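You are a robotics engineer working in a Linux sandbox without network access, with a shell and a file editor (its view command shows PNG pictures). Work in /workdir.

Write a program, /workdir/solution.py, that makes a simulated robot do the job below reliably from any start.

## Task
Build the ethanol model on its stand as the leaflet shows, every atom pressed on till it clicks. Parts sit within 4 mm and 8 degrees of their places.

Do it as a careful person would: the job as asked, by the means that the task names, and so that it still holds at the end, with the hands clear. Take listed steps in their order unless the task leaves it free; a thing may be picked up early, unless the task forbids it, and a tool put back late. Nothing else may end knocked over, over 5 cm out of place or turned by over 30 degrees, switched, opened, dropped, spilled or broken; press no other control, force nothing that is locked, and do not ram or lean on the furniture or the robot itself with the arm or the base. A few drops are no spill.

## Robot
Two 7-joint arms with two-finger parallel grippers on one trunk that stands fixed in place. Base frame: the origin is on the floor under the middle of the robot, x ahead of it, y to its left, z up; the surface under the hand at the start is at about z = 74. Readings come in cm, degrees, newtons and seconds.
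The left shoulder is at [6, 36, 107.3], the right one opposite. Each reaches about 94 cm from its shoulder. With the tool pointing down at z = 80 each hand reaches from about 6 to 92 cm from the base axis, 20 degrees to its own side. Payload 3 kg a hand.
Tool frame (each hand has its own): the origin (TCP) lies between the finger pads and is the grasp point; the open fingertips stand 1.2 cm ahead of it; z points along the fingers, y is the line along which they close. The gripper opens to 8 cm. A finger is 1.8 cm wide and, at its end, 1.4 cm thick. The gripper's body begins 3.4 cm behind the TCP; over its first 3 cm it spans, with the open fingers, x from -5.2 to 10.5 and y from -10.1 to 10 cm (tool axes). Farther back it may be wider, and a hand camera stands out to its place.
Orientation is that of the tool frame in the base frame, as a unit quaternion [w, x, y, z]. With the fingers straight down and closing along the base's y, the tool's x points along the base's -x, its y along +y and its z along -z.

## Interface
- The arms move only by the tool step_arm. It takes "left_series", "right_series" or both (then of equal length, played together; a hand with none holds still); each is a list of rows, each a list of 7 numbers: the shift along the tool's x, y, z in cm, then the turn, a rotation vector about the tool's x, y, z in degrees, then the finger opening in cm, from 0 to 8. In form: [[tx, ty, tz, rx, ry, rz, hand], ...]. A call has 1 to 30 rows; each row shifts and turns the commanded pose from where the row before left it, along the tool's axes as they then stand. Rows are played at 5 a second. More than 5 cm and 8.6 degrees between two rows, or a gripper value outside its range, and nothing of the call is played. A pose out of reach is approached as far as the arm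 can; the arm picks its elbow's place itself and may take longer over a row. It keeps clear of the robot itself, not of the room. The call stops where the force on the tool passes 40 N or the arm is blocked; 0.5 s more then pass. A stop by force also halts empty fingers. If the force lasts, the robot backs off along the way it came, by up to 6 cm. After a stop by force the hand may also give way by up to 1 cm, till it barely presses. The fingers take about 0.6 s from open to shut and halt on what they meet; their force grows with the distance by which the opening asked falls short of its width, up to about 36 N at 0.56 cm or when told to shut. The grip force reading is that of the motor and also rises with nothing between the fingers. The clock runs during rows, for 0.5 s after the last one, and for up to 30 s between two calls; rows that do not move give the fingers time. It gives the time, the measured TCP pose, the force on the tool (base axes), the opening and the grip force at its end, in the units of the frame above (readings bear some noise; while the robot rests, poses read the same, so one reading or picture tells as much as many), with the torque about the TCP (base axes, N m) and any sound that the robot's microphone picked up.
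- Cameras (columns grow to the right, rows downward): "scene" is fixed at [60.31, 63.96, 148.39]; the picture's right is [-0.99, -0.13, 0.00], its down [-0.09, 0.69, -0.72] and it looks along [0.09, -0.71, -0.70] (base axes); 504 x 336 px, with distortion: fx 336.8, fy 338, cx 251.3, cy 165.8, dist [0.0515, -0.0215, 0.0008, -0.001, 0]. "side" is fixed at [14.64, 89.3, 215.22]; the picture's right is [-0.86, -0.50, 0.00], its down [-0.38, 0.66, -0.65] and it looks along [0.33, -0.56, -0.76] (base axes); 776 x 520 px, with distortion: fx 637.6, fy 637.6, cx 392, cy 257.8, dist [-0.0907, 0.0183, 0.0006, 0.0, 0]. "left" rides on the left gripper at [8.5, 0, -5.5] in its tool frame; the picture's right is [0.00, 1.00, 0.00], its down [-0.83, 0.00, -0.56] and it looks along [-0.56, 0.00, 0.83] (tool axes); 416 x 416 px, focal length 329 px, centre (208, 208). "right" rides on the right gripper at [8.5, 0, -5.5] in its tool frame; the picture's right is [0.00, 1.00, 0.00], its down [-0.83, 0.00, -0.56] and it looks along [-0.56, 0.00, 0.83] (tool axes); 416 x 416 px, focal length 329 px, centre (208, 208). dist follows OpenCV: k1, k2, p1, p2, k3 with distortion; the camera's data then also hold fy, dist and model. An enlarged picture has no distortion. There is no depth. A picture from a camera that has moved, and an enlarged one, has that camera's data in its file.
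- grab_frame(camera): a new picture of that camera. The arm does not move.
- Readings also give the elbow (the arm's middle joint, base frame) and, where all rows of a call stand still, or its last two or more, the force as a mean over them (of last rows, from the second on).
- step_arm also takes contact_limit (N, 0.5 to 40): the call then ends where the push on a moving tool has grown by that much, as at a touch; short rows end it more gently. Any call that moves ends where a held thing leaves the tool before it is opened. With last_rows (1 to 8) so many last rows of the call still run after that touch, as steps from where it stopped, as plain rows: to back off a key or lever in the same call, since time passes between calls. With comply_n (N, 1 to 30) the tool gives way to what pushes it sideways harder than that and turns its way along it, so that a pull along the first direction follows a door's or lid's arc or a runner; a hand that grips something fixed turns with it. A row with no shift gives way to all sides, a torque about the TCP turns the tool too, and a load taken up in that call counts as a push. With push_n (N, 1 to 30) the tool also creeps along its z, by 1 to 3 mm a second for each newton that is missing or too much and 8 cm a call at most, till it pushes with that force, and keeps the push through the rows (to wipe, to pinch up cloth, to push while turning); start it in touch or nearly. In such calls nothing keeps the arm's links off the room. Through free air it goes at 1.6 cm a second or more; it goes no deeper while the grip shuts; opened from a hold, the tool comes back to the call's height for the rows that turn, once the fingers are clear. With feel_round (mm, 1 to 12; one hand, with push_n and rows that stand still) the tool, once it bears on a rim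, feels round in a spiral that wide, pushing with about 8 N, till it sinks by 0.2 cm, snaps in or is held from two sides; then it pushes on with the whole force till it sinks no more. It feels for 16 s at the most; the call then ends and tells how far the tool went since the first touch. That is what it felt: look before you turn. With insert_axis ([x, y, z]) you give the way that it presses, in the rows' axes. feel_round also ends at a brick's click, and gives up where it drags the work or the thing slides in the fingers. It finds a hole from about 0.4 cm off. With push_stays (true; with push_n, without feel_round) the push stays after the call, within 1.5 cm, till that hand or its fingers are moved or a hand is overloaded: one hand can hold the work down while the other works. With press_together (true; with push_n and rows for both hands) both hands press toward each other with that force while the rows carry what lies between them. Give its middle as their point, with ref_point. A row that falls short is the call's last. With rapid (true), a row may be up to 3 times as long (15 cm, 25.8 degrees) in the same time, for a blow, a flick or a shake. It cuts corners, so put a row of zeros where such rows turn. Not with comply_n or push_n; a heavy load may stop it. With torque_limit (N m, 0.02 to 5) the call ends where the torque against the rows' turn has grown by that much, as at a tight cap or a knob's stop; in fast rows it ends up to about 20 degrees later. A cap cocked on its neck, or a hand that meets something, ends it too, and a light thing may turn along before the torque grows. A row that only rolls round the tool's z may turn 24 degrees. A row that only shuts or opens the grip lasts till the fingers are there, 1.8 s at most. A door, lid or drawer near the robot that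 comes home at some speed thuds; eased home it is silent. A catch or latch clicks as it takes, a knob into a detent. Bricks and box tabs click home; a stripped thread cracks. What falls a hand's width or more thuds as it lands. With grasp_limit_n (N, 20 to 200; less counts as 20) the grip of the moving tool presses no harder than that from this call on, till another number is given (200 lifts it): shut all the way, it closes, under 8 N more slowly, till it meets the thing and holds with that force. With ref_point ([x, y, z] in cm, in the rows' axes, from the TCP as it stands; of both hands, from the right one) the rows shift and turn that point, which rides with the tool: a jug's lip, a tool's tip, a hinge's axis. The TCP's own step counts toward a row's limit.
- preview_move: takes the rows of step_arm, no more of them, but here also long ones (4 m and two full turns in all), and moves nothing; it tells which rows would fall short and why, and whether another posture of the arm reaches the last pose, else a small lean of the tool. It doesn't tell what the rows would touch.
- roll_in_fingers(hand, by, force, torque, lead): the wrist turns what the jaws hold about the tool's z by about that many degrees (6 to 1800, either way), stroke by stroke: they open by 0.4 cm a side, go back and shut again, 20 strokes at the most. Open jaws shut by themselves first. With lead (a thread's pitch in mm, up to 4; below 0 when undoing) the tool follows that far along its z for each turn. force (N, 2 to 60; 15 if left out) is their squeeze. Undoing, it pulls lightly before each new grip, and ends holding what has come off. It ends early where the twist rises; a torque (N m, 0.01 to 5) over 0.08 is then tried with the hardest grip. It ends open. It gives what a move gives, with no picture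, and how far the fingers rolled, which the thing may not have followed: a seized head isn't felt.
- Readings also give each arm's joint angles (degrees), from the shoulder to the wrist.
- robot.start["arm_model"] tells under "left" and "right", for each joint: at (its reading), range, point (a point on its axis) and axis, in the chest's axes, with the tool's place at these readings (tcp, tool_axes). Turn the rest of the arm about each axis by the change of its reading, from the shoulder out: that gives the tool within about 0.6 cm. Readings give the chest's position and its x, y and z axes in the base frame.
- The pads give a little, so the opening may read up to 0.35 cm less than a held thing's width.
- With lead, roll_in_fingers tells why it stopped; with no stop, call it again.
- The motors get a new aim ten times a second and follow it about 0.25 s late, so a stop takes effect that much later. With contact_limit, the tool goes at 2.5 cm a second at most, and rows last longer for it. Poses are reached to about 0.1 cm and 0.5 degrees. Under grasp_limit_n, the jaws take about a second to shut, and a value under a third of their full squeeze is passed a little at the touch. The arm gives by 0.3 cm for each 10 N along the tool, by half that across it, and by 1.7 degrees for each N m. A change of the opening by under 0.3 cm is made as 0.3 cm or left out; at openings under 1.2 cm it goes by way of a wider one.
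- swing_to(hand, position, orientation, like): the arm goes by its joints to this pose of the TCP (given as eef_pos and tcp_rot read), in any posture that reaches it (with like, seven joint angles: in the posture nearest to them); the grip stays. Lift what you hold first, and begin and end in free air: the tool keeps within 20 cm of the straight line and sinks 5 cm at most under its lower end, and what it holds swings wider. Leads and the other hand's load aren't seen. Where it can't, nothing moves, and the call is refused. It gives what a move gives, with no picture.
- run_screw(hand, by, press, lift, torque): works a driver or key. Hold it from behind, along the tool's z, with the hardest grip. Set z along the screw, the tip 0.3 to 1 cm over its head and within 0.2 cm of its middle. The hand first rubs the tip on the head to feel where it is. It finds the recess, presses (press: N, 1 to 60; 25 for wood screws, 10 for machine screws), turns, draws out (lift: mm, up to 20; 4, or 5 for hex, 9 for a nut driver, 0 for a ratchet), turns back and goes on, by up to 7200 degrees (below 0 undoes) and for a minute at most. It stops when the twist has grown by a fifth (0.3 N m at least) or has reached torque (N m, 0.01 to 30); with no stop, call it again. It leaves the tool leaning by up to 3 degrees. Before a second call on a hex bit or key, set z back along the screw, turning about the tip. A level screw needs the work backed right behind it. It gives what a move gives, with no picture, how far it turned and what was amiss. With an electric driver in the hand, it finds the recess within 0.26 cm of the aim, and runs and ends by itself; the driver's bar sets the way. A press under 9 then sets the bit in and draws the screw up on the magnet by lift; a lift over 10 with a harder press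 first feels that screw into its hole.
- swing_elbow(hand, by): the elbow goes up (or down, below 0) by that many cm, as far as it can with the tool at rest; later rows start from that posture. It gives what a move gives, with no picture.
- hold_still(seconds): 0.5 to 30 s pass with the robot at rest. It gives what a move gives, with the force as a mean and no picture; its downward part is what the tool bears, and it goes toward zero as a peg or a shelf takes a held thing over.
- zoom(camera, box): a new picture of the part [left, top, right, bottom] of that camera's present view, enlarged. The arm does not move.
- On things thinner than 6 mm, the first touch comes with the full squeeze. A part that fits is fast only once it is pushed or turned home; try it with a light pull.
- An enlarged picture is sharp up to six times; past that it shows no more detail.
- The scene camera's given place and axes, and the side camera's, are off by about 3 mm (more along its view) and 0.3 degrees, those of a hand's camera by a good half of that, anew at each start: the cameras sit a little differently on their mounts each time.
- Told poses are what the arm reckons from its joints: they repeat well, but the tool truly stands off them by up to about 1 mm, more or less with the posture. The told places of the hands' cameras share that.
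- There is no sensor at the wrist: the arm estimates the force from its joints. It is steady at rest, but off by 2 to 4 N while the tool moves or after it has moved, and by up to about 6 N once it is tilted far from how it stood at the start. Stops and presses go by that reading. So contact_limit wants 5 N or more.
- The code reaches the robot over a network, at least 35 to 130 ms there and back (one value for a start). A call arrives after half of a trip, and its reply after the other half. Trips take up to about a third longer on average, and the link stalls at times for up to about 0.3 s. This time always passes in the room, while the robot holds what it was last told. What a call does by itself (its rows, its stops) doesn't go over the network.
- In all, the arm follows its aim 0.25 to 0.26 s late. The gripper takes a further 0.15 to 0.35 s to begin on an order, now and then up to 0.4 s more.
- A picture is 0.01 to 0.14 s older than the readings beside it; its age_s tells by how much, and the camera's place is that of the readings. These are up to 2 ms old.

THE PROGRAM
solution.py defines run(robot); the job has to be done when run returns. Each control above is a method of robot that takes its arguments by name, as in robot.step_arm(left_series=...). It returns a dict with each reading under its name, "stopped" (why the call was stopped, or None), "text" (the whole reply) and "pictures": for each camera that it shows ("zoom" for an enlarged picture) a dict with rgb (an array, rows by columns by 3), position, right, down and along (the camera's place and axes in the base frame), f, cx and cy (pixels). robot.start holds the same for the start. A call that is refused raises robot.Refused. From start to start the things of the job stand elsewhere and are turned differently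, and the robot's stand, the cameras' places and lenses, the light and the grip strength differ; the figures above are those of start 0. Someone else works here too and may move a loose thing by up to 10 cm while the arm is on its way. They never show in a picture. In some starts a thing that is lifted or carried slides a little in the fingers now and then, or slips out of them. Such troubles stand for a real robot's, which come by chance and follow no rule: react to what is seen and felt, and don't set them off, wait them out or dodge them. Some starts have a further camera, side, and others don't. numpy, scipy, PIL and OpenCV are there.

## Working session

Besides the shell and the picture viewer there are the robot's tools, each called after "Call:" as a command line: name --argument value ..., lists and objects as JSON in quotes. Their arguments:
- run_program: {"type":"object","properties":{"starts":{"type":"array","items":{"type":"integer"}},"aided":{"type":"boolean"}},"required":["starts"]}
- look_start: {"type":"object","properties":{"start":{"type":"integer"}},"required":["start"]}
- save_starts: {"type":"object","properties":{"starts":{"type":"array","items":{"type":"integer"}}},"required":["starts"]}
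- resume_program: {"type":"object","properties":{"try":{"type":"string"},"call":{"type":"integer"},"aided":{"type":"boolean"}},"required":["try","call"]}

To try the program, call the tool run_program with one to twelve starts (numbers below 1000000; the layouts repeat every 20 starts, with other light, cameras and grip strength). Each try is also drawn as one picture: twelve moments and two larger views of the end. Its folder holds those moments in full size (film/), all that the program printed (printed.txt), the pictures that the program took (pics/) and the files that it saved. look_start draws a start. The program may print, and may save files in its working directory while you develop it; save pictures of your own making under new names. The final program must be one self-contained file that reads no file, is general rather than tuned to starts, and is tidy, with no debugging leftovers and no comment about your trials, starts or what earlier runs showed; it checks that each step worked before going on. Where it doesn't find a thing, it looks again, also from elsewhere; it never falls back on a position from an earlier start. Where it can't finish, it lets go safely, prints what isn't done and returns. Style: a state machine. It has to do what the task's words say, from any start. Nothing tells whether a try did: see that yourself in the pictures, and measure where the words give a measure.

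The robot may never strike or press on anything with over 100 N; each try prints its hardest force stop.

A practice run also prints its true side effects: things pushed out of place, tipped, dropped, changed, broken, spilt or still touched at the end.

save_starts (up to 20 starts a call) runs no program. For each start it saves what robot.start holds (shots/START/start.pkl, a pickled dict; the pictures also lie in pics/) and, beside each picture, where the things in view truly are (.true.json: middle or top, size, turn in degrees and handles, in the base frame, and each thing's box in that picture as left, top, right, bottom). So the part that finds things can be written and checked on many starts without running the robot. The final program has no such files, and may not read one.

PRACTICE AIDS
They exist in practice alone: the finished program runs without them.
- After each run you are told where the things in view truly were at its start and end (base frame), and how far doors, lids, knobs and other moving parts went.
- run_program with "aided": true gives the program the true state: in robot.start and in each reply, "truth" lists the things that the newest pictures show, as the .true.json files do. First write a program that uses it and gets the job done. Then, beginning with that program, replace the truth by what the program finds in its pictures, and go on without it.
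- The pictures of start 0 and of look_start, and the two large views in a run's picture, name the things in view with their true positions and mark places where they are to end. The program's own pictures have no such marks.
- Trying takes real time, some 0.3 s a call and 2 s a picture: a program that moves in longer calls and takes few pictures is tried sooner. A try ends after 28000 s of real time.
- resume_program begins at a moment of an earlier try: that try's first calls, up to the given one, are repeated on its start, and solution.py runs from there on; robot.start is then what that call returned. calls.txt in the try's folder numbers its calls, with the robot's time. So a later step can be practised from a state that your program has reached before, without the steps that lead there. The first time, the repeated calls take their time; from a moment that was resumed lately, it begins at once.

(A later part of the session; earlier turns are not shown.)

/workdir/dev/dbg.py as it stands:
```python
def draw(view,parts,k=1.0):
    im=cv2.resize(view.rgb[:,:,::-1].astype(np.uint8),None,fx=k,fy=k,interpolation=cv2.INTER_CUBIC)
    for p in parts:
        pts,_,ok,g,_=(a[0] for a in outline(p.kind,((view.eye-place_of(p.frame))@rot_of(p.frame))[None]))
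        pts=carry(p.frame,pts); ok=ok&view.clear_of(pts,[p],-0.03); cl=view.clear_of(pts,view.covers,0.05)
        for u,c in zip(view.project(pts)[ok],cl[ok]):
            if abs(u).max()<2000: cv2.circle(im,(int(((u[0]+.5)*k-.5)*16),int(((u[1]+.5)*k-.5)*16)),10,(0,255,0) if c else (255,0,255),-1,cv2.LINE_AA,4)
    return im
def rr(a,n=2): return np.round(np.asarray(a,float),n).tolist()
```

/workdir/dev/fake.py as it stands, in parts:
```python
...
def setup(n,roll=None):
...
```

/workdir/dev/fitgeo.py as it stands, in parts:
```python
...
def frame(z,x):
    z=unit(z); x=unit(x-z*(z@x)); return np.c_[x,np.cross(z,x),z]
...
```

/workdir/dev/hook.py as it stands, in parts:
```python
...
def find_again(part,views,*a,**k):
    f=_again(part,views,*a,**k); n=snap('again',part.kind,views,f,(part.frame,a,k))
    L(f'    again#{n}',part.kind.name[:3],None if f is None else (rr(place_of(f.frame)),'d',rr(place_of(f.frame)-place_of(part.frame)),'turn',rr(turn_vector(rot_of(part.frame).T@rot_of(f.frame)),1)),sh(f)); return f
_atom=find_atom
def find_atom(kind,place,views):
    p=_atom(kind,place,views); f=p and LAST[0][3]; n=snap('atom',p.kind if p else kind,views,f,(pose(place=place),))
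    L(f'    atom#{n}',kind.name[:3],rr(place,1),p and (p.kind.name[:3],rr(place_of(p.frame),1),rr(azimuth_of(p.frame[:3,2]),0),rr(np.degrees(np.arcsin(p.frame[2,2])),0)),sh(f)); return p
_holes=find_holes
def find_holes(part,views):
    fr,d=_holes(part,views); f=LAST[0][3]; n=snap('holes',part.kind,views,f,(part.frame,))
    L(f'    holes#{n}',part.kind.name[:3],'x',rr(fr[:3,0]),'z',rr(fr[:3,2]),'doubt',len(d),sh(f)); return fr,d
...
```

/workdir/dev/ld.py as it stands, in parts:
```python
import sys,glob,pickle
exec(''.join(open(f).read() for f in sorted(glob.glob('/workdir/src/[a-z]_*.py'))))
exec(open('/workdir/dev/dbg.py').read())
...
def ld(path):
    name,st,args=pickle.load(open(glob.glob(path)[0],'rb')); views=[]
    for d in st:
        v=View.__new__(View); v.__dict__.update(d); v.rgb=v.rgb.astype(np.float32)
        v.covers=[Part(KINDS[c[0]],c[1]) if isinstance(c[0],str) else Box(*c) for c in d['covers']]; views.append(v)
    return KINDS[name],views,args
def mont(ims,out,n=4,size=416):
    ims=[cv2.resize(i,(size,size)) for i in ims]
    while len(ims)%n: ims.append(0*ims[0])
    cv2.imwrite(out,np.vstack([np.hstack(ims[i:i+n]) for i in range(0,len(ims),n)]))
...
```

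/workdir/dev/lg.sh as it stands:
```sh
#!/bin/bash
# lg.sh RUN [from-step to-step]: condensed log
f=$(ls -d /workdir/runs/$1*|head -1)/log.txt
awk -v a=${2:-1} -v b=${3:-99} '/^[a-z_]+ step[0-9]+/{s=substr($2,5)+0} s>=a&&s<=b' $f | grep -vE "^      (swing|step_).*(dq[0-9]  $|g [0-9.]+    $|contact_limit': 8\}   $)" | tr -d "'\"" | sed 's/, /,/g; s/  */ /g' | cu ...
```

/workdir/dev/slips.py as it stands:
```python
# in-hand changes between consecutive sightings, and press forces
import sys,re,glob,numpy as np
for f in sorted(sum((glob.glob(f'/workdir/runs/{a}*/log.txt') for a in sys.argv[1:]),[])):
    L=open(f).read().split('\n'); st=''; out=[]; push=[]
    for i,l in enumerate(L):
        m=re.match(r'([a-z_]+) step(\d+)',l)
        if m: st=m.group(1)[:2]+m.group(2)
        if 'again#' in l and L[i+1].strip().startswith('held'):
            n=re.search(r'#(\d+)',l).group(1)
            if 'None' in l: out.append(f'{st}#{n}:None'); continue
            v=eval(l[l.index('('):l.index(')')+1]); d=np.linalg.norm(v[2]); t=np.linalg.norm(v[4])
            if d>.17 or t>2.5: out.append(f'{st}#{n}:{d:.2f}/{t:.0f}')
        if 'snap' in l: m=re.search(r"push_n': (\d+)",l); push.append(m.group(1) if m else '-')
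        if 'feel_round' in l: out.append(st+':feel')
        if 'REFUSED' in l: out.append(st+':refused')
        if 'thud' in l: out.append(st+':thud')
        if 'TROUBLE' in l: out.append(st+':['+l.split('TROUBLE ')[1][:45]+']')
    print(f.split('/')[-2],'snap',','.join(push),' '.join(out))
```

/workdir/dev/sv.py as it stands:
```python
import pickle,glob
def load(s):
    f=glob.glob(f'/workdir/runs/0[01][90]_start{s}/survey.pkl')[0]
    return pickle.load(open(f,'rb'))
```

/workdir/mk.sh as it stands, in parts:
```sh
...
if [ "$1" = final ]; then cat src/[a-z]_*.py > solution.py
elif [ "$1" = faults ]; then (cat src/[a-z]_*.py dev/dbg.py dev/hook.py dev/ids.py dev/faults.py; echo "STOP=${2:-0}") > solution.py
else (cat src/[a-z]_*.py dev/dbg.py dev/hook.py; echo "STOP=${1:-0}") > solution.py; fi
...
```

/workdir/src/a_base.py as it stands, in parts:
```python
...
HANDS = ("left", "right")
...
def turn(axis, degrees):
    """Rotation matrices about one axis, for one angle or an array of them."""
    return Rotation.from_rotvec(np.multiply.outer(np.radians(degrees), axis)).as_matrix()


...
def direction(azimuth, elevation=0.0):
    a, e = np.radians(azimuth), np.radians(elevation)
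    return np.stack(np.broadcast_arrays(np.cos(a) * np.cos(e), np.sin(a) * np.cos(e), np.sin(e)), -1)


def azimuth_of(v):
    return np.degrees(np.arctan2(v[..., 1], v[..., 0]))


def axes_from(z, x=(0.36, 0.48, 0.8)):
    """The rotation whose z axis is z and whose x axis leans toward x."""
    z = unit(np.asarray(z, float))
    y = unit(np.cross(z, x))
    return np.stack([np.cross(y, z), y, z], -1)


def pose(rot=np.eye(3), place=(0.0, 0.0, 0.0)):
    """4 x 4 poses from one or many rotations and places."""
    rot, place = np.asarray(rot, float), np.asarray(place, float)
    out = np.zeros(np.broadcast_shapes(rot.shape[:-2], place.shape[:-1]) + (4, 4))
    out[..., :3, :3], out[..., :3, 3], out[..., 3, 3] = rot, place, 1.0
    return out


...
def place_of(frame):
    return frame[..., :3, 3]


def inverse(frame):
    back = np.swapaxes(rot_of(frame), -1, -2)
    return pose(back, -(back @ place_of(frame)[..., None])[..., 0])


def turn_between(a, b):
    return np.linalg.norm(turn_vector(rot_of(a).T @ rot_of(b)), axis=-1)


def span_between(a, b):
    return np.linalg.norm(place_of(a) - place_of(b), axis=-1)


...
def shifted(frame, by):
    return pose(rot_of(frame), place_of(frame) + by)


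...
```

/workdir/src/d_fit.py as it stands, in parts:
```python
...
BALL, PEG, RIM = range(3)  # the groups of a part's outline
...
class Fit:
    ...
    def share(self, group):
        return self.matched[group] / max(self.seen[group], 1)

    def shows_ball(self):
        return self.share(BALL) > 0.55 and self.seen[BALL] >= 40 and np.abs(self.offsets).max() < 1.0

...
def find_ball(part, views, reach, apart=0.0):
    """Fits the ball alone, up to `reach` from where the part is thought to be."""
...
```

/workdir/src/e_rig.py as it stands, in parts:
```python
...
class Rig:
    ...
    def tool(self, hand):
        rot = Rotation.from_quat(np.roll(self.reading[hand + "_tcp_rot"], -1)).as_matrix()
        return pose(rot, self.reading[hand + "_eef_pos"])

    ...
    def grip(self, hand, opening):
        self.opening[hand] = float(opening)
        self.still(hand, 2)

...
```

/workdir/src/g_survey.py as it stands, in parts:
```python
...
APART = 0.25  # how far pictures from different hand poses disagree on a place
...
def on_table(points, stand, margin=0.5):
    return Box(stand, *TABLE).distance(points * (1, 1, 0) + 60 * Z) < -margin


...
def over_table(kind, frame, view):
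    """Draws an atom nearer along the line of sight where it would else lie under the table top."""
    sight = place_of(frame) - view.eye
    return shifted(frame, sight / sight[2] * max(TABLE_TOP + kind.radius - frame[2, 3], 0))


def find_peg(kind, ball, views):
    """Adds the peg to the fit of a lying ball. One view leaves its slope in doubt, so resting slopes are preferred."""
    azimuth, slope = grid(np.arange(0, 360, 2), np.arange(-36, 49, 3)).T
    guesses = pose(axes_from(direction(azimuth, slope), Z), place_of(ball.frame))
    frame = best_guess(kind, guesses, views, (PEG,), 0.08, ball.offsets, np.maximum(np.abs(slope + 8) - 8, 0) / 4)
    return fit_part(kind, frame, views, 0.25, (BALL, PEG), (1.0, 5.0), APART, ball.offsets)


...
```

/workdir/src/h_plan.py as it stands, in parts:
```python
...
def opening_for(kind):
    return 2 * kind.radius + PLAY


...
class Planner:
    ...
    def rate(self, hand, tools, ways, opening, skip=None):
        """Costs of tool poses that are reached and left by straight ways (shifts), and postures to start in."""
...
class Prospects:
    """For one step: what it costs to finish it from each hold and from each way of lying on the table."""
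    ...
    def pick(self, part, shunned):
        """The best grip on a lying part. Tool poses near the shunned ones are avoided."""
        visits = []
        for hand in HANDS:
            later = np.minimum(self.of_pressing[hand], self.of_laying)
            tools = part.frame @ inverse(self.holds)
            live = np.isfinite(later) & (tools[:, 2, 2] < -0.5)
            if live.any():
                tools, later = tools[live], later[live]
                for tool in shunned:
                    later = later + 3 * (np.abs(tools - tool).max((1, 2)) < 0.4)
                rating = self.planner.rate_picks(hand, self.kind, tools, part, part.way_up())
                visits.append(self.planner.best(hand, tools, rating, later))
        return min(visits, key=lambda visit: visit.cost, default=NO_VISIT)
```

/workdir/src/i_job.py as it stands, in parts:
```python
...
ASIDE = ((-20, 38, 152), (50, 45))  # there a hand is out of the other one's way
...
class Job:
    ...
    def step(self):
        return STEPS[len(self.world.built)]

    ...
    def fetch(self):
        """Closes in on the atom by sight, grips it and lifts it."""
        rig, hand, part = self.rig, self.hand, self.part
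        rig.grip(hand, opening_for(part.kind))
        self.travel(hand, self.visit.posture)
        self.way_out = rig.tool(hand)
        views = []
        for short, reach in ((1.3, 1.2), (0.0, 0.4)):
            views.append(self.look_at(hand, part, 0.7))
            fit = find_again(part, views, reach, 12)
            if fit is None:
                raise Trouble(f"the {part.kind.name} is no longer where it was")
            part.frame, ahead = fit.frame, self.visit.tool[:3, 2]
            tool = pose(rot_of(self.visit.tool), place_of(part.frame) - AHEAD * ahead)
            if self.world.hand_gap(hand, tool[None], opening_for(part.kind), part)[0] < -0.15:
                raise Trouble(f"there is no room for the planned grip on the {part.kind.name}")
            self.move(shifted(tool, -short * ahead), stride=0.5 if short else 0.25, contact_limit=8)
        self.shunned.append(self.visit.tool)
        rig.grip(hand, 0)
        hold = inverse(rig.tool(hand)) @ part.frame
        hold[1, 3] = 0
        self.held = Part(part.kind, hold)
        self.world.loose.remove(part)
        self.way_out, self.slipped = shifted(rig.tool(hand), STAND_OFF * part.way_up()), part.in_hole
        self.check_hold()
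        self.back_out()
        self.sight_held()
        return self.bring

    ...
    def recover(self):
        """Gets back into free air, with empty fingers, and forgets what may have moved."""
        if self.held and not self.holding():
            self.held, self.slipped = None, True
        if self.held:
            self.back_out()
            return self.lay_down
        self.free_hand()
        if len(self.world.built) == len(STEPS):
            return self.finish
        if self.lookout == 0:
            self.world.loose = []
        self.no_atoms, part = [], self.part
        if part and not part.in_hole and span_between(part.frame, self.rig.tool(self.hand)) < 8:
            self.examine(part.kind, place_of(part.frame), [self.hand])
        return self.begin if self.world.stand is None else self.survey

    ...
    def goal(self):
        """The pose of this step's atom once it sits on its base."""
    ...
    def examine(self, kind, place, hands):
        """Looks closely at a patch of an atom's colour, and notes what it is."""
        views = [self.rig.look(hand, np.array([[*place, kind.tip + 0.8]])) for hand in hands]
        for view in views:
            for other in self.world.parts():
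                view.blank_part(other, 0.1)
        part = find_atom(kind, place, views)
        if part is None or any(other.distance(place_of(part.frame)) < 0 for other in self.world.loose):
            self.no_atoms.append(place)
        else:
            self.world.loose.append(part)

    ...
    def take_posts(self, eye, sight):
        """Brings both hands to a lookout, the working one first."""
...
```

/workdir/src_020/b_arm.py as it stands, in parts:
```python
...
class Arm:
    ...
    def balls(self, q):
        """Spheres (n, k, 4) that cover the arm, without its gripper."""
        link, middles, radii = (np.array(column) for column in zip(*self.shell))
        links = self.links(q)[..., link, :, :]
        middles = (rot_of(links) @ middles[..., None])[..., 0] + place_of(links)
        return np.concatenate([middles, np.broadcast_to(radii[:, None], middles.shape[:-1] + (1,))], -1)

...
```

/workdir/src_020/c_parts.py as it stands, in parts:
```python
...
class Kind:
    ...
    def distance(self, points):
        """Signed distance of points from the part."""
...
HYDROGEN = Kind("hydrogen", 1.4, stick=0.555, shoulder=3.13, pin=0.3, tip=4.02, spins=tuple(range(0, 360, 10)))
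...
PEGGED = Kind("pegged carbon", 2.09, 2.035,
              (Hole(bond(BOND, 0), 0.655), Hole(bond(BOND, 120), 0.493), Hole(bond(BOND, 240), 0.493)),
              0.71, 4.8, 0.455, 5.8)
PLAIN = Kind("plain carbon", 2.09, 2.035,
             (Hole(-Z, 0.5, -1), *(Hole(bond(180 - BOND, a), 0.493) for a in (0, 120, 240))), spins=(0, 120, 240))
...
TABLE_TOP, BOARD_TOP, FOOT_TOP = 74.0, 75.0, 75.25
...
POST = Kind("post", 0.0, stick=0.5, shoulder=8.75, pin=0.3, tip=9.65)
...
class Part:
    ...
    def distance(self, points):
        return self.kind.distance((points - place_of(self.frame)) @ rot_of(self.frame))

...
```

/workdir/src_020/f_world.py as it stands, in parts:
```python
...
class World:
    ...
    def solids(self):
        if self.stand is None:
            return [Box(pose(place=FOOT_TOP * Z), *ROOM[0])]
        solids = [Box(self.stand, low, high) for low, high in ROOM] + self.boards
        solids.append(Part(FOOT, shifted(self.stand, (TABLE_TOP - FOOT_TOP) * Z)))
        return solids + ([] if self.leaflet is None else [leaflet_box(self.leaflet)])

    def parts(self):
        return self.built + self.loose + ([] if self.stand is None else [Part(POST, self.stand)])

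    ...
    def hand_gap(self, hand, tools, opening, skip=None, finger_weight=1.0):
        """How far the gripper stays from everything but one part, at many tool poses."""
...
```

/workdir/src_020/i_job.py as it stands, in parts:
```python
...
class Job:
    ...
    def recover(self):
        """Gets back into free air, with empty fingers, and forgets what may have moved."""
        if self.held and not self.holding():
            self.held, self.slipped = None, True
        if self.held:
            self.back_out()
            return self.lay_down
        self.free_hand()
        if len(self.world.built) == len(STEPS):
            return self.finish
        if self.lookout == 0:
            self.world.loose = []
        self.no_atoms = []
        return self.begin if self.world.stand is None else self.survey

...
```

View /tmp/m.png

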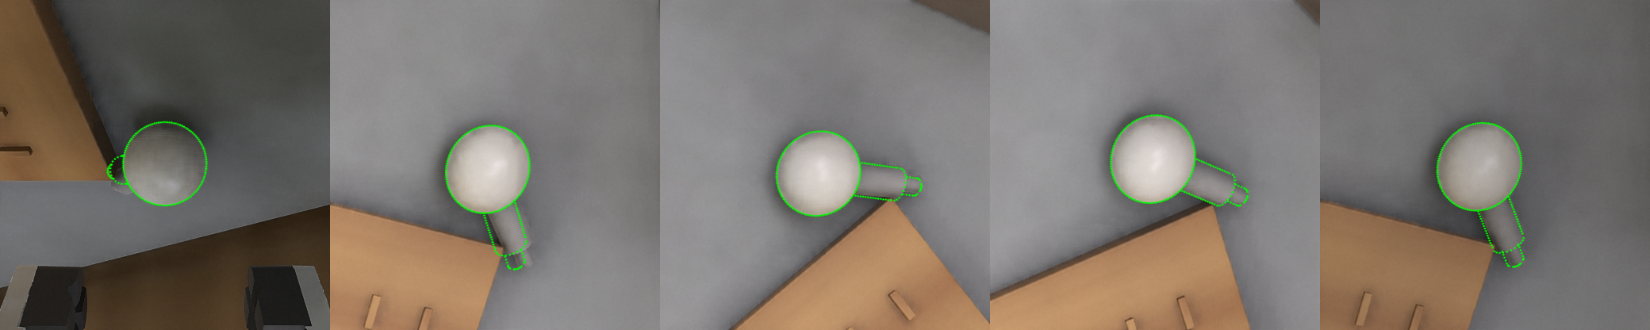

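```bash
cd /workdir; cat > dev/sub.py <<'EOF'
def sub(f,a,b):
    s=open(f).read(); assert s.count(a)==1,(f,a,s.count(a)); open(f,'w').write(s.replace(a,b))
A,B,C,D,E,F,G,H,J=['/workdir/src/'+n+'.py' for n in 'a_base b_arm c_parts d_fit e_rig f_world g_survey h_plan i_job'.split()]
EOF
python3 - <<'EOF'
exec(open('dev/sub.py').read())
sub(J,'''        self.no_atoms, part = [], self.part
        if part and not part.in_hole and span_between(part.frame, self.rig.tool(self.hand)) < 8:
            self.examine(part.kind, place_of(part.frame), [self.hand])
''','''        self.no_atoms = []
''')
sub(J,"            fit = find_again(part, views, reach, 12)\n","            fit = find_again(part, views, reach, 12) or find_again(part, views[-1:], 1.2, 24)\n")
sub(J,"        self.shunned.append(self.visit.tool)\n        rig.grip(hand, 0)","        rig.grip(hand, 0)")
sub(J,"        rig.grip(hand, opening_for(part.kind))\n","        self.shunned.append(self.visit.tool)\n        rig.grip(hand, opening_for(part.kind))\n")
sub(H,"later = later + 3 * (np.abs(tools - tool).max((1, 2)) < 0.4)","later = later + 3 * (turn_between(tool, tools) < 25) * (span_between(tool, tools) < 2)")
sub(J,"        part = find_atom(kind, place, views)\n","        part = find_atom(kind, place, views, may_be_plain=kind is PEGGED and not self.world.built)\n")
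sub(G,'''    """Draws an atom nearer along the line of sight where it would else lie under the table top."""
    sight = place_of(frame) - view.eye
    return shifted(frame, sight / sight[2] * max(TABLE_TOP + kind.radius - frame[2, 3], 0))''',
'''    """Moves an atom along the line of sight till it lies on the table top, unless it is well above that."""
    sight, height = place_of(frame) - view.eye, frame[2, 3] - kind.radius - TABLE_TOP
    return frame if height > 0.4 else shifted(frame, -sight / sight[2] * height)''')
s=open(G).read(); a=s.index('def find_atom'); b=s.index('def find_holes')
s=s[:a]+'''def find_atom(kind, place, views, may_be_plain):
    """The atom that enlarged pictures show near a place, or None. Its holes are not looked for."""
    ball = find_ball(Part(kind, pose(axes_from(-Z), place)), views, 2.2, APART)
    if not ball.shows_ball():
        singly = (find_atom(kind, place, [view], may_be_plain) for view in views if len(views) > 1)
        return next(filter(None, singly), None)
    fit = find_peg(kind, ball, views)
    middle = place_of(over_table(kind, fit.frame, views[-1]))
    if may_be_plain and (fit.share(PEG) < 0.5 or fit.seen[PEG] < 20):
        return Part(PLAIN, pose(axes_from(-Z), middle))
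    sure = fit.share(PEG) > 0.6 or ball.share(BALL) > 0.8  # the grey peg may hardly show against the table
    return Part(kind, pose(axes_from(fit.frame[:3, 2], Z), middle)) if sure else None


'''+s[b:]
open(G,'w').write(s)
sub('dev/hook.py','''def find_atom(kind,place,views):
    p=_atom(kind,place,views)''','''def find_atom(kind,place,views,may_be_plain):
    p=_atom(kind,place,views,may_be_plain)''')
EOF
grep -h "atom#" runs/015_*/log.txt runs/02[01]_*/log.txt | grep None | wc -l
cat > /tmp/t.py <<'EOF'
exec(open('/workdir/dev/ld.py').read())
import re
ims=[]
for log in sorted(glob.glob('/workdir/runs/02[01]_*/log.txt')):
  if 'start35' in log or '021_start3' in log: continue
  for l in open(log):
    m=re.match(r'\s+atom#(\d+) .* None',l)
    if not m: continue
    k,vs,(fr,)=ld(log[:-7]+f'f{int(m[1]):03d}_atom.pkl')
    if k is PLAIN: continue
    ball=find_ball(Part(k,pose(axes_from(-Z),place_of(fr))),vs,2.2,APART)
    p=find_atom(k,place_of(fr),vs,False)
    print(log[14:25],m[1],k.name[:3],len(vs),f'{ball.share(BALL):.2f}',int(ball.seen[0]),p and 'ACCEPTED',end=' | ')
    ims.append(draw(vs[-1],[]))
mont(ims[:32],'/tmp/m.png',8,190)
EOF
python3 /tmp/t.py
```

```text
76
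020_start21 32 hyd 1 0.43 95 None | 020_start21 33 hyd 1 0.27 82 None | 020_start21 34 hyd 2 0.37 180 None | 020_start22 10 hyd 1 0.39 120 None | 020_start22 11 hyd 1 0.12 120 None | 020_start22 12 hyd 2 0.21 240 None | 020_start22 20 hyd 1 0.31 84 None | 020_start22 21 hyd 1 0.24 83 None | 020_start22 22 hyd 2 0.26 155 None | 020_start22 54 hyd 1 0.25 91 None | 020_start22 55 hyd 1 0.16 86 None | 020_start22 56 hyd 2 0.29 171 None | 020_start25 10 hyd 1 0.40 96 None | 020_start25 11 hyd 1 0.37 78 None | 020_start25 12 hyd 2 0.34 174 None | 020_start27 65 hyd 1 0.14 120 None | 020_start27 66 hyd 1 0.25 120 None | 020_start27 67 hyd 2 0.23 240 None | 020_start27 80 hyd 1 0.29 120 None | 020_start27 81 hyd 1 0.19 120 None | 020_start27 82 hyd 2 0.28 240 None | 020_start36 10 hyd 1 0.26 120 None | 020_start36 11 hyd 1 0.11 120 None | 020_start36 12 hyd 2 0.23 240 None | 021_start0/ 23 hyd 1 0.28 97 None | 021_start0/ 24 hyd 1 0.27 81 None | 021_start0/ 25 hyd 2 0.31 168 None | 021_start1/ 10 hyd 1 0.38 120 None | 021_start1/ 32 hyd 1 0.28 120 None | 021_start1/ 61 hyd 1 0.28 120 None | 021_start1/ 66 peg 1 0.17 120 None | 021_start1/ 72 hyd 1 0.33 120 None | 021_start2/ 10 hyd 1 0.42 120 None | 021_start2/ 11 hyd 1 0.19 120 None | 021_start2/ 12 hyd 2 0.29 240 None | 021_start2/ 68 hyd 1 0.13 120 None | 021_start5/ 62 peg 1 0.14 120 None | 021_start5/ 74 hyd 1 0.31 98 None | 021_start5/ 75 hyd 1 0.14 81 None | 021_start5/ 76 hyd 2 0.18 178 None | 
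```

View /tmp/m.png

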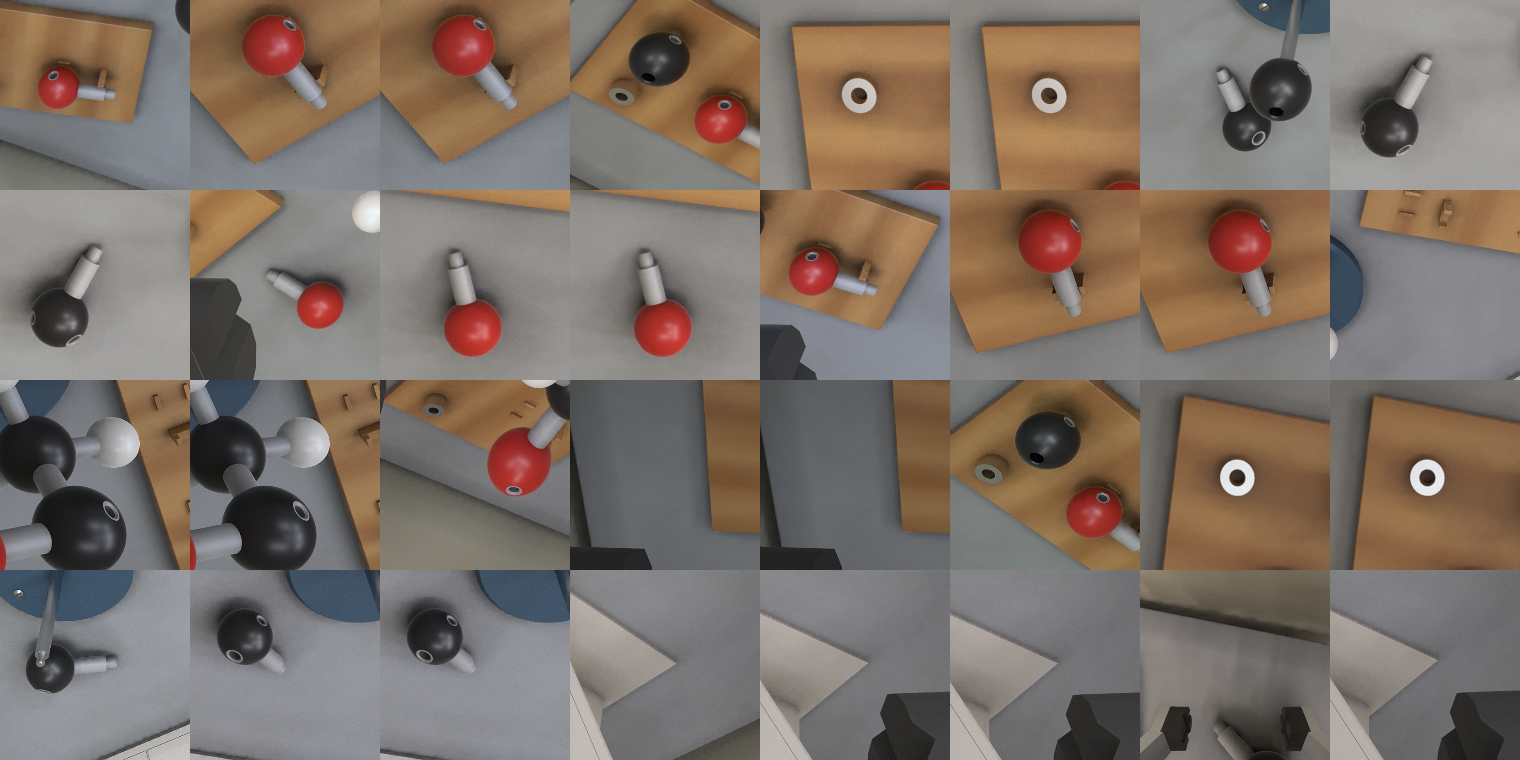

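```bash
cd /workdir; cat dev/fake.py
```

```text
# offline planning test with true places; no pictures
import sys,pickle,time,glob; sys.path.insert(0,'dev')
for f in sorted(glob.glob('src/*.py'))+['dev/dbg.py']: exec(compile(open(f).read(),f,'exec'))
from sv import load
class Fake:
    class Refused(Exception): pass
    def __init__(s,n):
        s.start=pickle.load(open(f'shots/{n}/start.pkl','rb')); s.r=dict(s.start); s.r['text']=''; s.swings=0
    def swing_to(s,hand,position,orientation,like):
        s.swings+=1
        s.r=dict(s.r); s.r[hand+'_eef_pos']=position; s.r[hand+'_tcp_rot']=orientation; s.r[hand+'_joint angles']=like; s.r['stopped']=None; return s.r
    def step_arm(s,**k):
        for h in HANDS:
            if h+'_series' in k: s.r[h+'_width']=k[h+'_series'][-1][6]
        return s.r
def ov(p):
    v=View(p[0])
    for lo,hi in gripper_boxes(8)[:4]: v.blank(Box(p[1],lo-.2,hi+.2).corners())
    return v
def setup(n,roll=None):
    pics,S,truth=load(n); views=[ov(p) for p in pics[2:]]
    R=Fake(n); J=Job(R); W=J.world; J.take_posts(*LOOKOUTS[0])
    W.stand=find_stand(views); W.leaflet=find_leaflet(views,W.stand); W.boards=find_boards(views,W.stand)
    rng=np.random.default_rng(n)
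    for t in truth:
        d=direction(t['yaw']+90); c=np.array(t['centre'])
        if t['name']=='hydrogen atom': W.loose.append(Part(HYDROGEN,pose(axes_from(d,Z),c-1.3*d)))
        if t['name']=='oxygen atom': W.loose.append(Part(OXYGEN,pose(axes_from(d,np.cross(Z,d)),c-1.7*d)))
        if t['name']=='plain carbon atom': W.loose.append(Part(PLAIN,pose(axes_from(-Z,direction(t['yaw']+180)),c)))
        if t['name']=='pegged carbon atom':
            v=[k for k in find_spots(views,W.stand) if k[0] is PEGGED]; p=min((k[1] for k in v),key=lambda p:np.linalg.norm(p-c))
            p=p+(p-views[1].eye)/(views[1].eye[2]-p[2])*(77-c[2]-.5)
            d=direction(azimuth_of(c-p),t['tilt']-90)
            W.loose.append(Part(PEGGED,pose(axes_from(d,Z)@turn(Z,rng.uniform(0,360) if roll is None else roll),c-1.85*d)))
    J.take_posts(*LOOKOUTS[0])
    return J
def desc(h):
    p=h[:3,2]; return f'p{np.degrees(np.arctan2(p[0],p[2])):.0f}s{np.degrees(np.arcsin(p[1])):.0f}'
def play(n):
    J=setup(n); W=J.world; out=[]; t0=time.time(); J.inspect=lambda p:None
    try:
      while len(W.built)<9:
        J.choose(); h=J.hand; k=J.part.kind; c=J.visit.cost; J.rig.grip(h,opening_for(k)); J.travel(h,J.visit.posture)
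        J.held=Part(k,inverse(J.visit.tool)@J.part.frame); W.loose.remove(J.part); J.rig.grip(h,2*k.radius)
        A=J.rig.arms[h]; J.rig.swing(h,A.solve(shifted(J.visit.tool,5.5*Z)[None],J.visit.posture[None],10,False)[0][0])
        J.sight_held=lambda:True
        nxt=J.bring()
        out.append(f'{k.name[:2]}:{h[0].upper()}{c:.1f}{desc(J.held.frame)}')
        if nxt==J.lay_down:
            J.visit=v=J.planner.lay(h,J.held,J.prospects); out[-1]+=f'>lay{v.cost:.1f}'
            if not np.isfinite(v.cost): raise Trouble('nolay')
            J.travel(h,v.posture); W.loose.append(Part(k,v.tool@J.held.frame))
        else: W.built.append(Part(k,J.goal()))
        J.held=None; J.rig.grip(h,opening_for(k)); T=J.visit.tool
        J.rig.swing(h,A.solve(shifted(T,-3.8*T[:3,2])[None],J.visit.posture[None],10,False)[0][0]); J.take_posts(*LOOKOUTS[0])
        if len(out)>16: raise Trouble('loop')
    except Trouble as e: out.append(f'TROUBLE {e}')
    print(n,' '.join(out),J.rig.robot.swings,f'{time.time()-t0:.0f}s',flush=True)
if __name__=='__main__':
    for n in map(int,sys.argv[1:]): play(n)
```

```bash
cd /workdir; cat > dev/nudge.py <<'EOF'
# how often a nudged C2 has no grip
src=open('dev/fake.py').read().split("if __name__")[0]; exec(src)
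def test(n,count=24):
    J=setup(n); W=J.world; rng=np.random.default_rng(100+n)
    c2=[p for p in W.loose if p.kind is PEGGED][0]; W.loose.remove(c2)
    W.loose=[p for p in W.loose if p.kind is not PLAIN]
    hs=sorted([p for p in W.loose if p.kind is HYDROGEN],key=lambda p:span_between(p.frame,W.stand))[:3]
    W.loose=[p for p in W.loose if p not in hs]
    for i in range(4):
        J.base=Part(POST,W.stand) if i==0 else W.built[0]; W.built.append(Part(J.step.kind,J.goal()))
    J.base=W.built[0]; J.take_posts(*ASIDE); P=Prospects(J.planner,PEGGED,J.goal()); costs=[]; bad=[]
    while len(costs)<count:
        p=place_of(c2.frame)+rng.uniform(4,13)*direction(rng.uniform(0,360)); p[2]=TABLE_TOP+2.09
        part=Part(PEGGED,pose(axes_from(direction(rng.uniform(0,360),-16.7),Z)@turn(Z,rng.uniform(0,360)),p)); b=part.balls()
        if not on_table(p,W.stand,1) or min((s.distance(b[:,:3])-b[:,3]).min() for s in W.solids()[1:]+W.parts())<0: continue
        W.loose.append(part); v=P.pick(part,[]); W.loose.remove(part); costs.append(v.cost)
        if not np.isfinite(v.cost): bad.append((rr(p[:2]-place_of(W.stand)[:2],0),rr(azimuth_of(part.frame[:3,2]),0)))
    costs=np.array(costs); print(n,'stand',rr(place_of(W.stand)[:2],0),'c2',rr(place_of(c2.frame)[:2]-place_of(W.stand)[:2],0),'none',np.sum(~np.isfinite(costs)),'>12:',np.sum(costs>12),str(bad).replace(' ','').replace('.0',''),flush=True)
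for n in map(int,sys.argv[1:]): test(n)
EOF
(OMP_NUM_THREADS=1 python3 dev/nudge.py 0 1 2 3 4 5 6 7 8 9 > /tmp/n1.txt 2>&1 &) ; OMP_NUM_THREADS=1 python3 dev/nudge.py 10 11 12 13 14 15 16 17 18 19 > /tmp/n2.txt 2>&1; sleep 20; cat /tmp/n1.txt /tmp/n2.txt | cut -c1-260
```

```text
0 stand [74.0, -8.0] c2 [8.0, -7.0] none 10 >12: 11 [([12,2],-7),([13,-2],-135),([18,-3],117),([9,0],109),([12,2],-153),([8,2],-39),([20,-13],125),([17,-9],-53),([15,-6],-174),([19,-12],-69)]
1 stand [49.0, -18.0] c2 [-15.0, -40.0] none 2 >12: 4 [([-21,-41],173),([-3,-42],173)]
2 stand [54.0, -8.0] c2 [8.0, -14.0] none 0 >12: 0 []
3 stand [44.0, -8.0] c2 [-3.0, -7.0] none 2 >12: 2 [([8,-1],62),([9,-3],-15)]
4 stand [54.0, -8.0] c2 [-5.0, -38.0] none 1 >12: 2 [([-14,-42],-6)]
5 stand [44.0, -8.0] c2 [-10.0, -29.0] none 0 >12: 1 []
6 stand [49.0, -13.0] c2 [9.0, -9.0] none 0 >12: 0 []
7 stand [49.0, -12.0] c2 [-1.0, -10.0] none 0 >12: 0 []
8 stand [44.0, -18.0] c2 [11.0, -14.0] none 2 >12: 2 [([17,-3],75),([20,-17],-24)]
9 stand [49.0, -13.0] c2 [2.0, -10.0] none 1 >12: 1 [([8,-1],-106)]
10 stand [49.0, -8.0] c2 [-7.0, -11.0] none 1 >12: 1 [([-7,-5],153)]
11 stand [54.0, -8.0] c2 [-7.0, -7.0] none 0 >12: 0 []
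12 stand [49.0, -8.0] c2 [-13.0, -13.0] none 0 >12: 0 []
13 stand [44.0, -18.0] c2 [-10.0, -8.0] none 0 >12: 0 []
14 stand [44.0, -18.0] c2 [-20.0, -23.0] none 0 >12: 1 []
15 stand [44.0, -8.0] c2 [-9.0, -7.0] none 0 >12: 0 []
16 stand [49.0, -13.0] c2 [7.0, -11.0] none 2 >12: 2 [([7,-4],9),([7,-5],-47)]
17 stand [64.0, -8.0] c2 [5.0, -22.0] none 0 >12: 0 []
18 stand [69.0, -13.0] c2 [-11.0, -14.0] none 0 >12: 0 []
19 stand [64.0, -8.0] c2 [7.0, -19.0] none 0 >12: 0 []
```

```bash
cd /workdir; cat > dev/nudge2.py <<'EOF'
src=open('dev/nudge.py').read().split("def test")[0]; exec(src)
BAD={0:[([12,2],-7),([13,-2],-135),([18,-3],117),([9,0],109),([8,2],-39),([20,-13],125),([15,-6],-174)],1:[([-21,-41],173),([-3,-42],173)],3:[([8,-1],62),([9,-3],-15)],4:[([-14,-42],-6)],8:[([17,-3],75),([20,-17],-24)],9:[([8,-1],-106)],10:[([-7,-5],153)],16:[([7,-4],9),([7,-5],-47)]}
def prep(n):
    J=setup(n); W=J.world
    W.loose=[p for p in W.loose if p.kind not in(PLAIN,PEGGED)]
    hs=sorted([p for p in W.loose if p.kind is HYDROGEN],key=lambda p:span_between(p.frame,W.stand))[:3]
    W.loose=[p for p in W.loose if p not in hs]
    for i in range(4):
        J.base=Part(POST,W.stand) if i==0 else W.built[0]; W.built.append(Part(J.step.kind,J.goal()))
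    J.base=W.built[0]; J.take_posts(*ASIDE); return J
def test(n):
    J=prep(n); W=J.world; P=Prospects(J.planner,PEGGED,J.goal())
    print(n,'leaflet',rr(place_of(W.leaflet)-place_of(W.stand),0),rr(azimuth_of(W.leaflet[:3,0]),0))
    for xy,az in BAD[n]:
        part=Part(PEGGED,pose(axes_from(direction(az,-16.7),Z),np.r_[place_of(W.stand)[:2]+xy,76.09])); W.loose.append(part)
        tools=(part.frame@inverse(P.holds))[P.possible&(np.arange(len(P.holds))>=0)]; out=[]
        tools=tools[tools[:,2,2]<-0.1]
        for op in (opening_for(PEGGED),4.18+.5):
            g0=W.hand_gap('right',tools,op,part,3); g1=np.min([W.hand_gap('right',shifted(tools,-s*tools[:,:3,2]),op,part,3) for s in (2,4,5.5)],0); g2=np.min([W.hand_gap('right',shifted(tools,s*Z),op,part,3) for s in (2,4,5.5)],0)
            out.append(f'at:{(g0>.3).sum()} in:{((g0>.3)&(g1>.3)).sum()} up:{((g0>.3)&(g1>.3)&(g2>.3)).sum()}')
        c=[np.isfinite(J.planner.rate(h,tools,[-4*tools[:,:3,2]],4.7,part)[0]).sum() for h in HANDS]
        print('  ',xy,az,out,'reach',c,flush=True); W.loose.remove(part)
if __name__=='__main__':
  for n in map(int,sys.argv[1:]): test(n)
EOF
(OMP_NUM_THREADS=1 python3 dev/nudge2.py 0 1 3 > /tmp/n1.txt 2>&1 &) ; OMP_NUM_THREADS=1 python3 dev/nudge2.py 4 8 9 10 16 > /tmp/n2.txt 2>&1; sleep 8; cat /tmp/n1.txt /tmp/n2.txt | sed 's/np.int64//g' | cut -c1-200
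```

```text
0 leaflet [23.0, -2.0, -1.0] -2.0
   [12, 2] -7 ['at:121 in:112 up:104', 'at:127 in:118 up:109'] reach [(0), (0)]
   [13, -2] -135 ['at:85 in:78 up:77', 'at:92 in:85 up:83'] reach [(0), (0)]
   [18, -3] 117 ['at:26 in:22 up:22', 'at:27 in:23 up:23'] reach [(0), (0)]
   [9, 0] 109 ['at:20 in:17 up:4', 'at:22 in:18 up:4'] reach [(0), (0)]
   [8, 2] -39 ['at:27 in:27 up:15', 'at:29 in:29 up:16'] reach [(0), (0)]
   [20, -13] 125 ['at:7 in:7 up:7', 'at:10 in:10 up:10'] reach [(0), (0)]
   [15, -6] -174 ['at:106 in:98 up:93', 'at:114 in:106 up:100'] reach [(0), (0)]
1 leaflet [19.0, -9.0, -1.0] 5.0
   [-21, -41] 173 ['at:4 in:4 up:4', 'at:5 in:5 up:5'] reach [(0), (2)]
   [-3, -42] 173 ['at:0 in:0 up:0', 'at:0 in:0 up:0'] reach [(0), (0)]
3 leaflet [17.0, 2.0, -1.0] -8.0
   [8, -1] 62 ['at:0 in:0 up:0', 'at:0 in:0 up:0'] reach [(0), (0)]
4 leaflet [25.0, 7.0, -1.0] -7.0
   [-14, -42] -6 ['at:0 in:0 up:0', 'at:0 in:0 up:0'] reach [(0), (0)]
8 leaflet [22.0, 8.0, -1.0] -3.0
   [17, -3] 75 ['at:0 in:0 up:0', 'at:0 in:0 up:0'] reach [(0), (0)]
   [20, -17] -24 ['at:12 in:12 up:12', 'at:15 in:15 up:15'] reach [(0), (15)]
9 leaflet [25.0, 3.0, -1.0] -9.0
   [8, -1] -106 ['at:2 in:1 up:0', 'at:3 in:2 up:0'] reach [(1), (2)]
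10 leaflet [25.0, -4.0, -1.0] -6.0
   [-7, -5] 153 ['at:9 in:9 up:1', 'at:11 in:11 up:1'] reach [(10), (11)]
16 leaflet [16.0, -8.0, -1.0] 8.0
   [7, -4] 9 ['at:0 in:0 up:0', 'at:1 in:1 up:0'] reach [(0), (1)]
   [7, -5] -47 ['at:0 in:0 up:0', 'at:0 in:0 up:0'] reach [(0), (0)]
```

```bash
cd /workdir; for r in 015_start26 020_start30 021_start5 021_start1; do echo $r $(grep -m1 "cam {" runs/$r/log.txt | sed 's/.*} //'); grep -E "atom#.*'peg'|TROUBLE.*carbon|FAULT.*5" runs/$r/log.txt | sed 's/ \[[0-9, ]*\]\/.*//' | cut -c1-110 | awk '{k=$0; sub(/.*\(/,"",k); if(k!=p)print; p=k}'; done
```

```text
015_start26 [49.11, -12.86, 75.25] 0.04
    atom#2 peg [58.1, -22.1, 77.0] ('peg', [59.5, -21.0, 76.1], -66.0, -16.0)
  TROUBLE the pegged carbon was not made out in the fingers
    atom#45 peg [35.1, -0.1, 77.0] ('peg', [35.2, 0.9, 76.1], -90.0, -16.0)
  TROUBLE the pegged carbon is no longer where it was
    atom#50 peg [38.9, -14.1, 77.0] ('peg', [39.5, -13.4, 76.1], 45.0, -16.0)
020_start30 [48.89, -7.86, 75.25] -0.03
    atom#2 peg [41.6, -17.4, 77.0] ('peg', [42.2, -18.5, 76.1], -30.0, -15.0)
  TROUBLE the pegged carbon is no longer where it was
    atom#39 peg [34.9, -14.6, 77.0] ('peg', [35.2, -13.3, 76.1], -48.0, -18.0)
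021_start5 [44.02, -7.98, 75.25] -0.18
    atom#3 peg [33.8, -37.2, 77.0] ('peg', [34.2, -37.3, 76.1], 178.0, -17.0)
    atom#19 peg [33.8, -37.2, 77.0] ('peg', [34.2, -37.3, 76.1], 176.0, -1.0)
  TROUBLE the pegged carbon is no longer where it was
    atom#64 peg [29.0, -43.7, 77.0] ('peg', [29.1, -43.9, 76.1], 118.0, -6.0)
    atom#73 peg [29.8, -22.5, 77.0] ('peg', [30.1, -21.7, 76.1], -176.0, -18.0)
  FAULT (6, 'hover') [44.03, -15.93, 95.87]
021_start1 [48.98, -17.77, 75.25] -0.05
    atom#3 peg [33.7, -57.0, 77.0] ('peg', [34.0, -57.7, 76.1], -57.0, -17.0)
  FAULT (2, 'hover') [54.78, -21.1, 83.98]
    atom#25 peg [33.7, -57.0, 77.0] ('peg', [34.1, -57.7, 76.1], -58.0, -17.0)
  FAULT (5, 'lift') [34.05, -57.54, 81.78]
    atom#56 peg [34.1, -57.7, 76.1] ('peg', [32.9, -59.6, 76.1], -43.0, -16.0)
  TROUBLE the pegged carbon is no longer where it was
    atom#68 peg [28.5, -51.5, 77.0] ('peg', [28.6, -51.9, 76.1], -28.0, -17.0)
```

```bash
cd /workdir; for a in "5 1" "5 9" "4 5"; do set -- $a; echo "== $a"; W=130 dev/lg.sh 021_start$1 $2 $2 | sed -n '/FAULT/,$p' | grep -vE "swing|step_.*w [0-9.]+ g [0-9]+ *$|contact_limit: 8\} *$" | head -16; done; python3 dev/slips.py 021 | cut -c1-60;  python3 dev/press_err.py 021
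```

```text
== 5 1
 FAULT (1,hover) [44.1,-8.13,88.17]
recover step1 t65 real150
survey step1 t67 real152
 atom#17 oxy [48.3,-32.7,77.0] (oxy,[48.2,-32.7,76.9],20.0,1.0) [206,128,0]/[227,134,0]
 atom#18 peg [44.5,-13.0,77.0] (pla,[44.6,-12.0,77.0],-180.0,-90.0) [153,45,0]/[183,133,0]
 atom#19 peg [33.8,-37.2,77.0] (peg,[34.2,-37.3,76.1],176.0,-1.0) [104,58,0]/[108,63,0]
 atom#20 hyd [45.5,5.8,76.4] (hyd,[45.4,5.5,76.5],33.0,0.0) [228,91,0]/[228,94,0]
 atom#21 hyd [38.8,16.3,76.4] (hyd,[38.5,16.2,76.7],33.0,-0.0) [107,63,0]/[108,68,0]
 atom#22 hyd [38.0,0.8,76.4] (hyd,[37.8,0.5,76.5],34.0,0.0) [226,127,0]/[226,130,0]
 atom#23 hyd [42.3,11.0,76.4] (hyd,[42.0,10.7,76.5],34.0,0.0) [227,127,0]/[227,130,0]
 atom#24 hyd [34.5,5.8,76.4] (hyd,[34.4,5.7,76.4],34.0,0.0) [225,129,0]/[225,130,0]
 atom#25 hyd [31.0,11.3,76.4] (hyd,[30.9,11.1,76.6],33.0,-1.0) [105,62,0]/[105,64,0]
choose step1 t76 real195
 holes#26 pla x [-0.18,0.42,0.89] z [0.09,-0.89,0.44] doubt 176 [179,0,44]/[206,0,60]
 holes#27 pla x [0.63,0.64,-0.45] z [-0.64,0.75,0.18] doubt 0 [284,0,57]/[325,0,90]
 plan right 1.9 pos[-0.0,0.0,0.35] pitch50.0 slant-0.0 roll120.0 [13.0,28.0,-1.0,127.0,51.0,64.0,22.0]
== 5 9
 FAULT (9,hover) [44.12,-14.23,102.0]
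 step_ r t874 [44.15,-14.22,102.39] F [4.0,2.0,10.0] w 0.0 g 17 [heard: snap]
recover step9 t874 real1440
survey step9 t877 real1443
choose step9 t886 real1453
 plan left 0.8 pos[0.0,0.0,0.35] pitch10.0 slant-0.0 roll90.0 [51.0,9.0,-0.0,111.0,8.0,53.0,-44.0]
fetch step9 t890 real1475
 again#132 hyd ([43.95,-14.1,100.05],d,[0.0,-0.22,-0.49],turn,[0.2,-0.1,0.0]) [120,34,0]/[120,34,0]
 again#133 hyd ([43.95,-14.22,99.93],d,[0.0,-0.13,-0.12],turn,[0.9,-0.0,-0.0]) [161,52,0]/[240,78,0]
 step_ l t920 [43.96,-14.22,105.86] F [4.0,-4.0,-2.0] w 2.64 g 25 [heard: pop]
 again#134 hyd ([43.91,-14.14,105.5],d,[-0.05,0.13,0.04],turn,[-0.6,0.2,0.0]) [84,61,0]/[93,64,0]
 held pos[0.14,-0.05,0.34] pitch10.4 slant0.1 roll90.1
bring step9 t920 real1506
 again#135 hyd ([43.92,-13.91,103.14],d,[-0.04,0.02,0.05],turn,[-0.0,0.2,0.0]) [88,62,0]/[94,64,0]
 held pos[0.1,-0.08,0.3] pitch10.4 slant0.3 roll90.2
 visit 0.4 [49.0,17.0,1.0,102.0,11.0,64.0,-105.0]
== 4 5
 FAULT (5,hover) [53.85,-7.6,94.96]
 step_ r t408 [53.85,-7.6,95.04] F [-1.0,0.0,2.0] w 5.23 g 0 [heard: thud]
recover step5 t411 real677
survey step5 t413 real679
 atom#70 oxy [60.4,-31.7,77.0] (oxy,[60.4,-31.7,76.8],4.0,0.0) [224,121,0]/[240,126,0]
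 atom#71 peg [46.4,-24.2,77.0] (peg,[47.2,-23.7,76.1],-101.0,-15.0) [190,113,0]/[229,116,0]
 atom#72 hyd [55.4,22.1,76.4] (hyd,[55.1,22.1,76.4],8.0,0.0) [120,64,0]/[120,64,0]
 atom#73 hyd [46.1,20.8,76.4] (hyd,[46.0,20.8,76.5],8.0,0.0) [120,65,0]/[120,66,0]
 atom#74 hyd [56.4,16.1,76.4] (hyd,[55.8,15.8,76.3],8.0,0.0) [240,125,0]/[240,129,0]
choose step5 t423 real703
 holes#75 peg x [-0.52,-0.13,0.84] z [-0.19,-0.95,-0.26] doubt 0 [193,113,60]/[229,114,60]
 plan right 3.4 pos[-0.0,-0.0,0.35] pitch50.0 slant-30.0 roll-20.8 [21.0,17.0,1.0,138.0,-22.0,40.0,-2.0]
fetch step5 t435 real722
 again#76 peg ([47.41,-23.62,75.93],d,[0.24,0.06,-0.16],turn,[0.1,0.2,0.0]) [104,65,30]/[112,66,30]
 again#77 peg ([47.39,-23.61,75.98],d,[-0.02,0.0,0.05],turn,[-0.1,-0.3,0.1]) [186,126,46]/[220,130,60]
 again#78 peg ([47.42,-23.58,81.41],d,[0.02,-0.04,-0.05],turn,[0.1,0.8,-0.3]) [75,56,27]/[77,68,27]
021_start0 snap 20,20,20,14,20,20,20,14,20 su1:[no loose pla
021_start1 snap 20,14,20,20,14,20,20,20,14 br2#21:0.18/4 br3
021_start2 snap 20,20,20,20,20,20,14,20,20 al1#18:0.21/1 br3
021_start3 snap 20,20,14,14,25,14,20,20 br1:thud br1:[the pl
021_start4 snap 20,14,14,14,20,20,14,20,20 fe1:[the plain ca
021_start5 snap 20,14,20,20,20,20,20,20,-,14 fe1#13:0.17/1 f
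1 t0:p20 -0.4,-0.3,-0.1 | t1:p20 -0.8,+0.2,-0.6 | t2:p22 -0.6,+0.3,-1.0 | t3:p31 -0.1,-0.1,-0.1 | t4:p20 +0.0,+0.0,-0.1 | t5:p50 +0.5,-0.1,+0.4
2 t0:p68 -0.5,-0.4,+0.0 | t1:p88 +0.1,+0.4,-0.4 | t2:p78 +0.1,+0.3,-0.3 | t3:p87 +0.6,+0.7,-0.4 | t4:p89 -0.0,-0.1,-0.1 | t5:p77 +1.6,+0.6,-0.4*
3 t0:p79 -0.2,+0.0,+0.9 | t1:p38 -0.8,-0.3,+0.1 | t2:p84 +1.0,-0.0,-1.2* | t3:p78 +1.0,+0.6,-0.7* | t4:p89 -0.1,+0.1,-1.0 | t5:p88 +0.4,-0.1,-0.5*
4 t0:p77 -0.2,-0.2,-0.1 | t1:p85 -0.0,-0.6,-0.1 | t2:p88 +0.7,+0.6,-0.6 | t3:p89 -0.6,+0.5,-0.1 | t4:p88 -0.3,-0.0,+0.0 | t5:p89 -0.1,+0.2,-0.4
5 t0:p30 +1.0,+0.3,+1.0 | t1:p50 +0.6,+0.0,+0.2 | t2:p37 +0.6,-0.2,+0.3 | t3:p36 +1.5,-0.1,+0.7* | t4:p50 +1.0,-0.3,-0.2 | t5:p40 +0.7,+0.1,+0.9
6 t0:p40 -0.7,-0.5,-0.2 | t1:p40 -0.5,+0.4,+0.3 | t2:p50 -0.9,-0.2,-0.1 | t3:p61 -2.1,+0.2,+1.2 | t4:p51 -0.6,-0.3,+0.3 | t5:p50 -1.6,+0.4,+0.4
7 t0:p88 -0.3,-0.3,-0.4 | t1:p78 -0.4,+0.3,-0.2 | t2:p64 +0.1,-0.0,-0.3 | t3:p78 +0.0,+0.0,-0.3 | t4:p78 -0.4,+0.1,+0.1 | t5:p88 +0.2,+0.5,-0.5
8 t0:p66 +0.5,+0.3,-0.2* | t1:p89 -0.0,+0.6,+0.1 | t2:p78 -0.2,+0.0,-0.2 | t3:p88 -0.1,+0.4,-0.0 | t4:p78 +0.2,+0.1,+0.1 | t5:p79 -0.1,-0.1,-0.2
9 t0:p88 +0.3,+0.9,-0.4 | t1:p97 -0.9,+0.5,+0.3 | t2:p77 +0.3,-0.6,-0.4 | t4:p76 +1.3,-0.6,-0.7* | t5:p10 -0.0,+0.1,-0.5
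```

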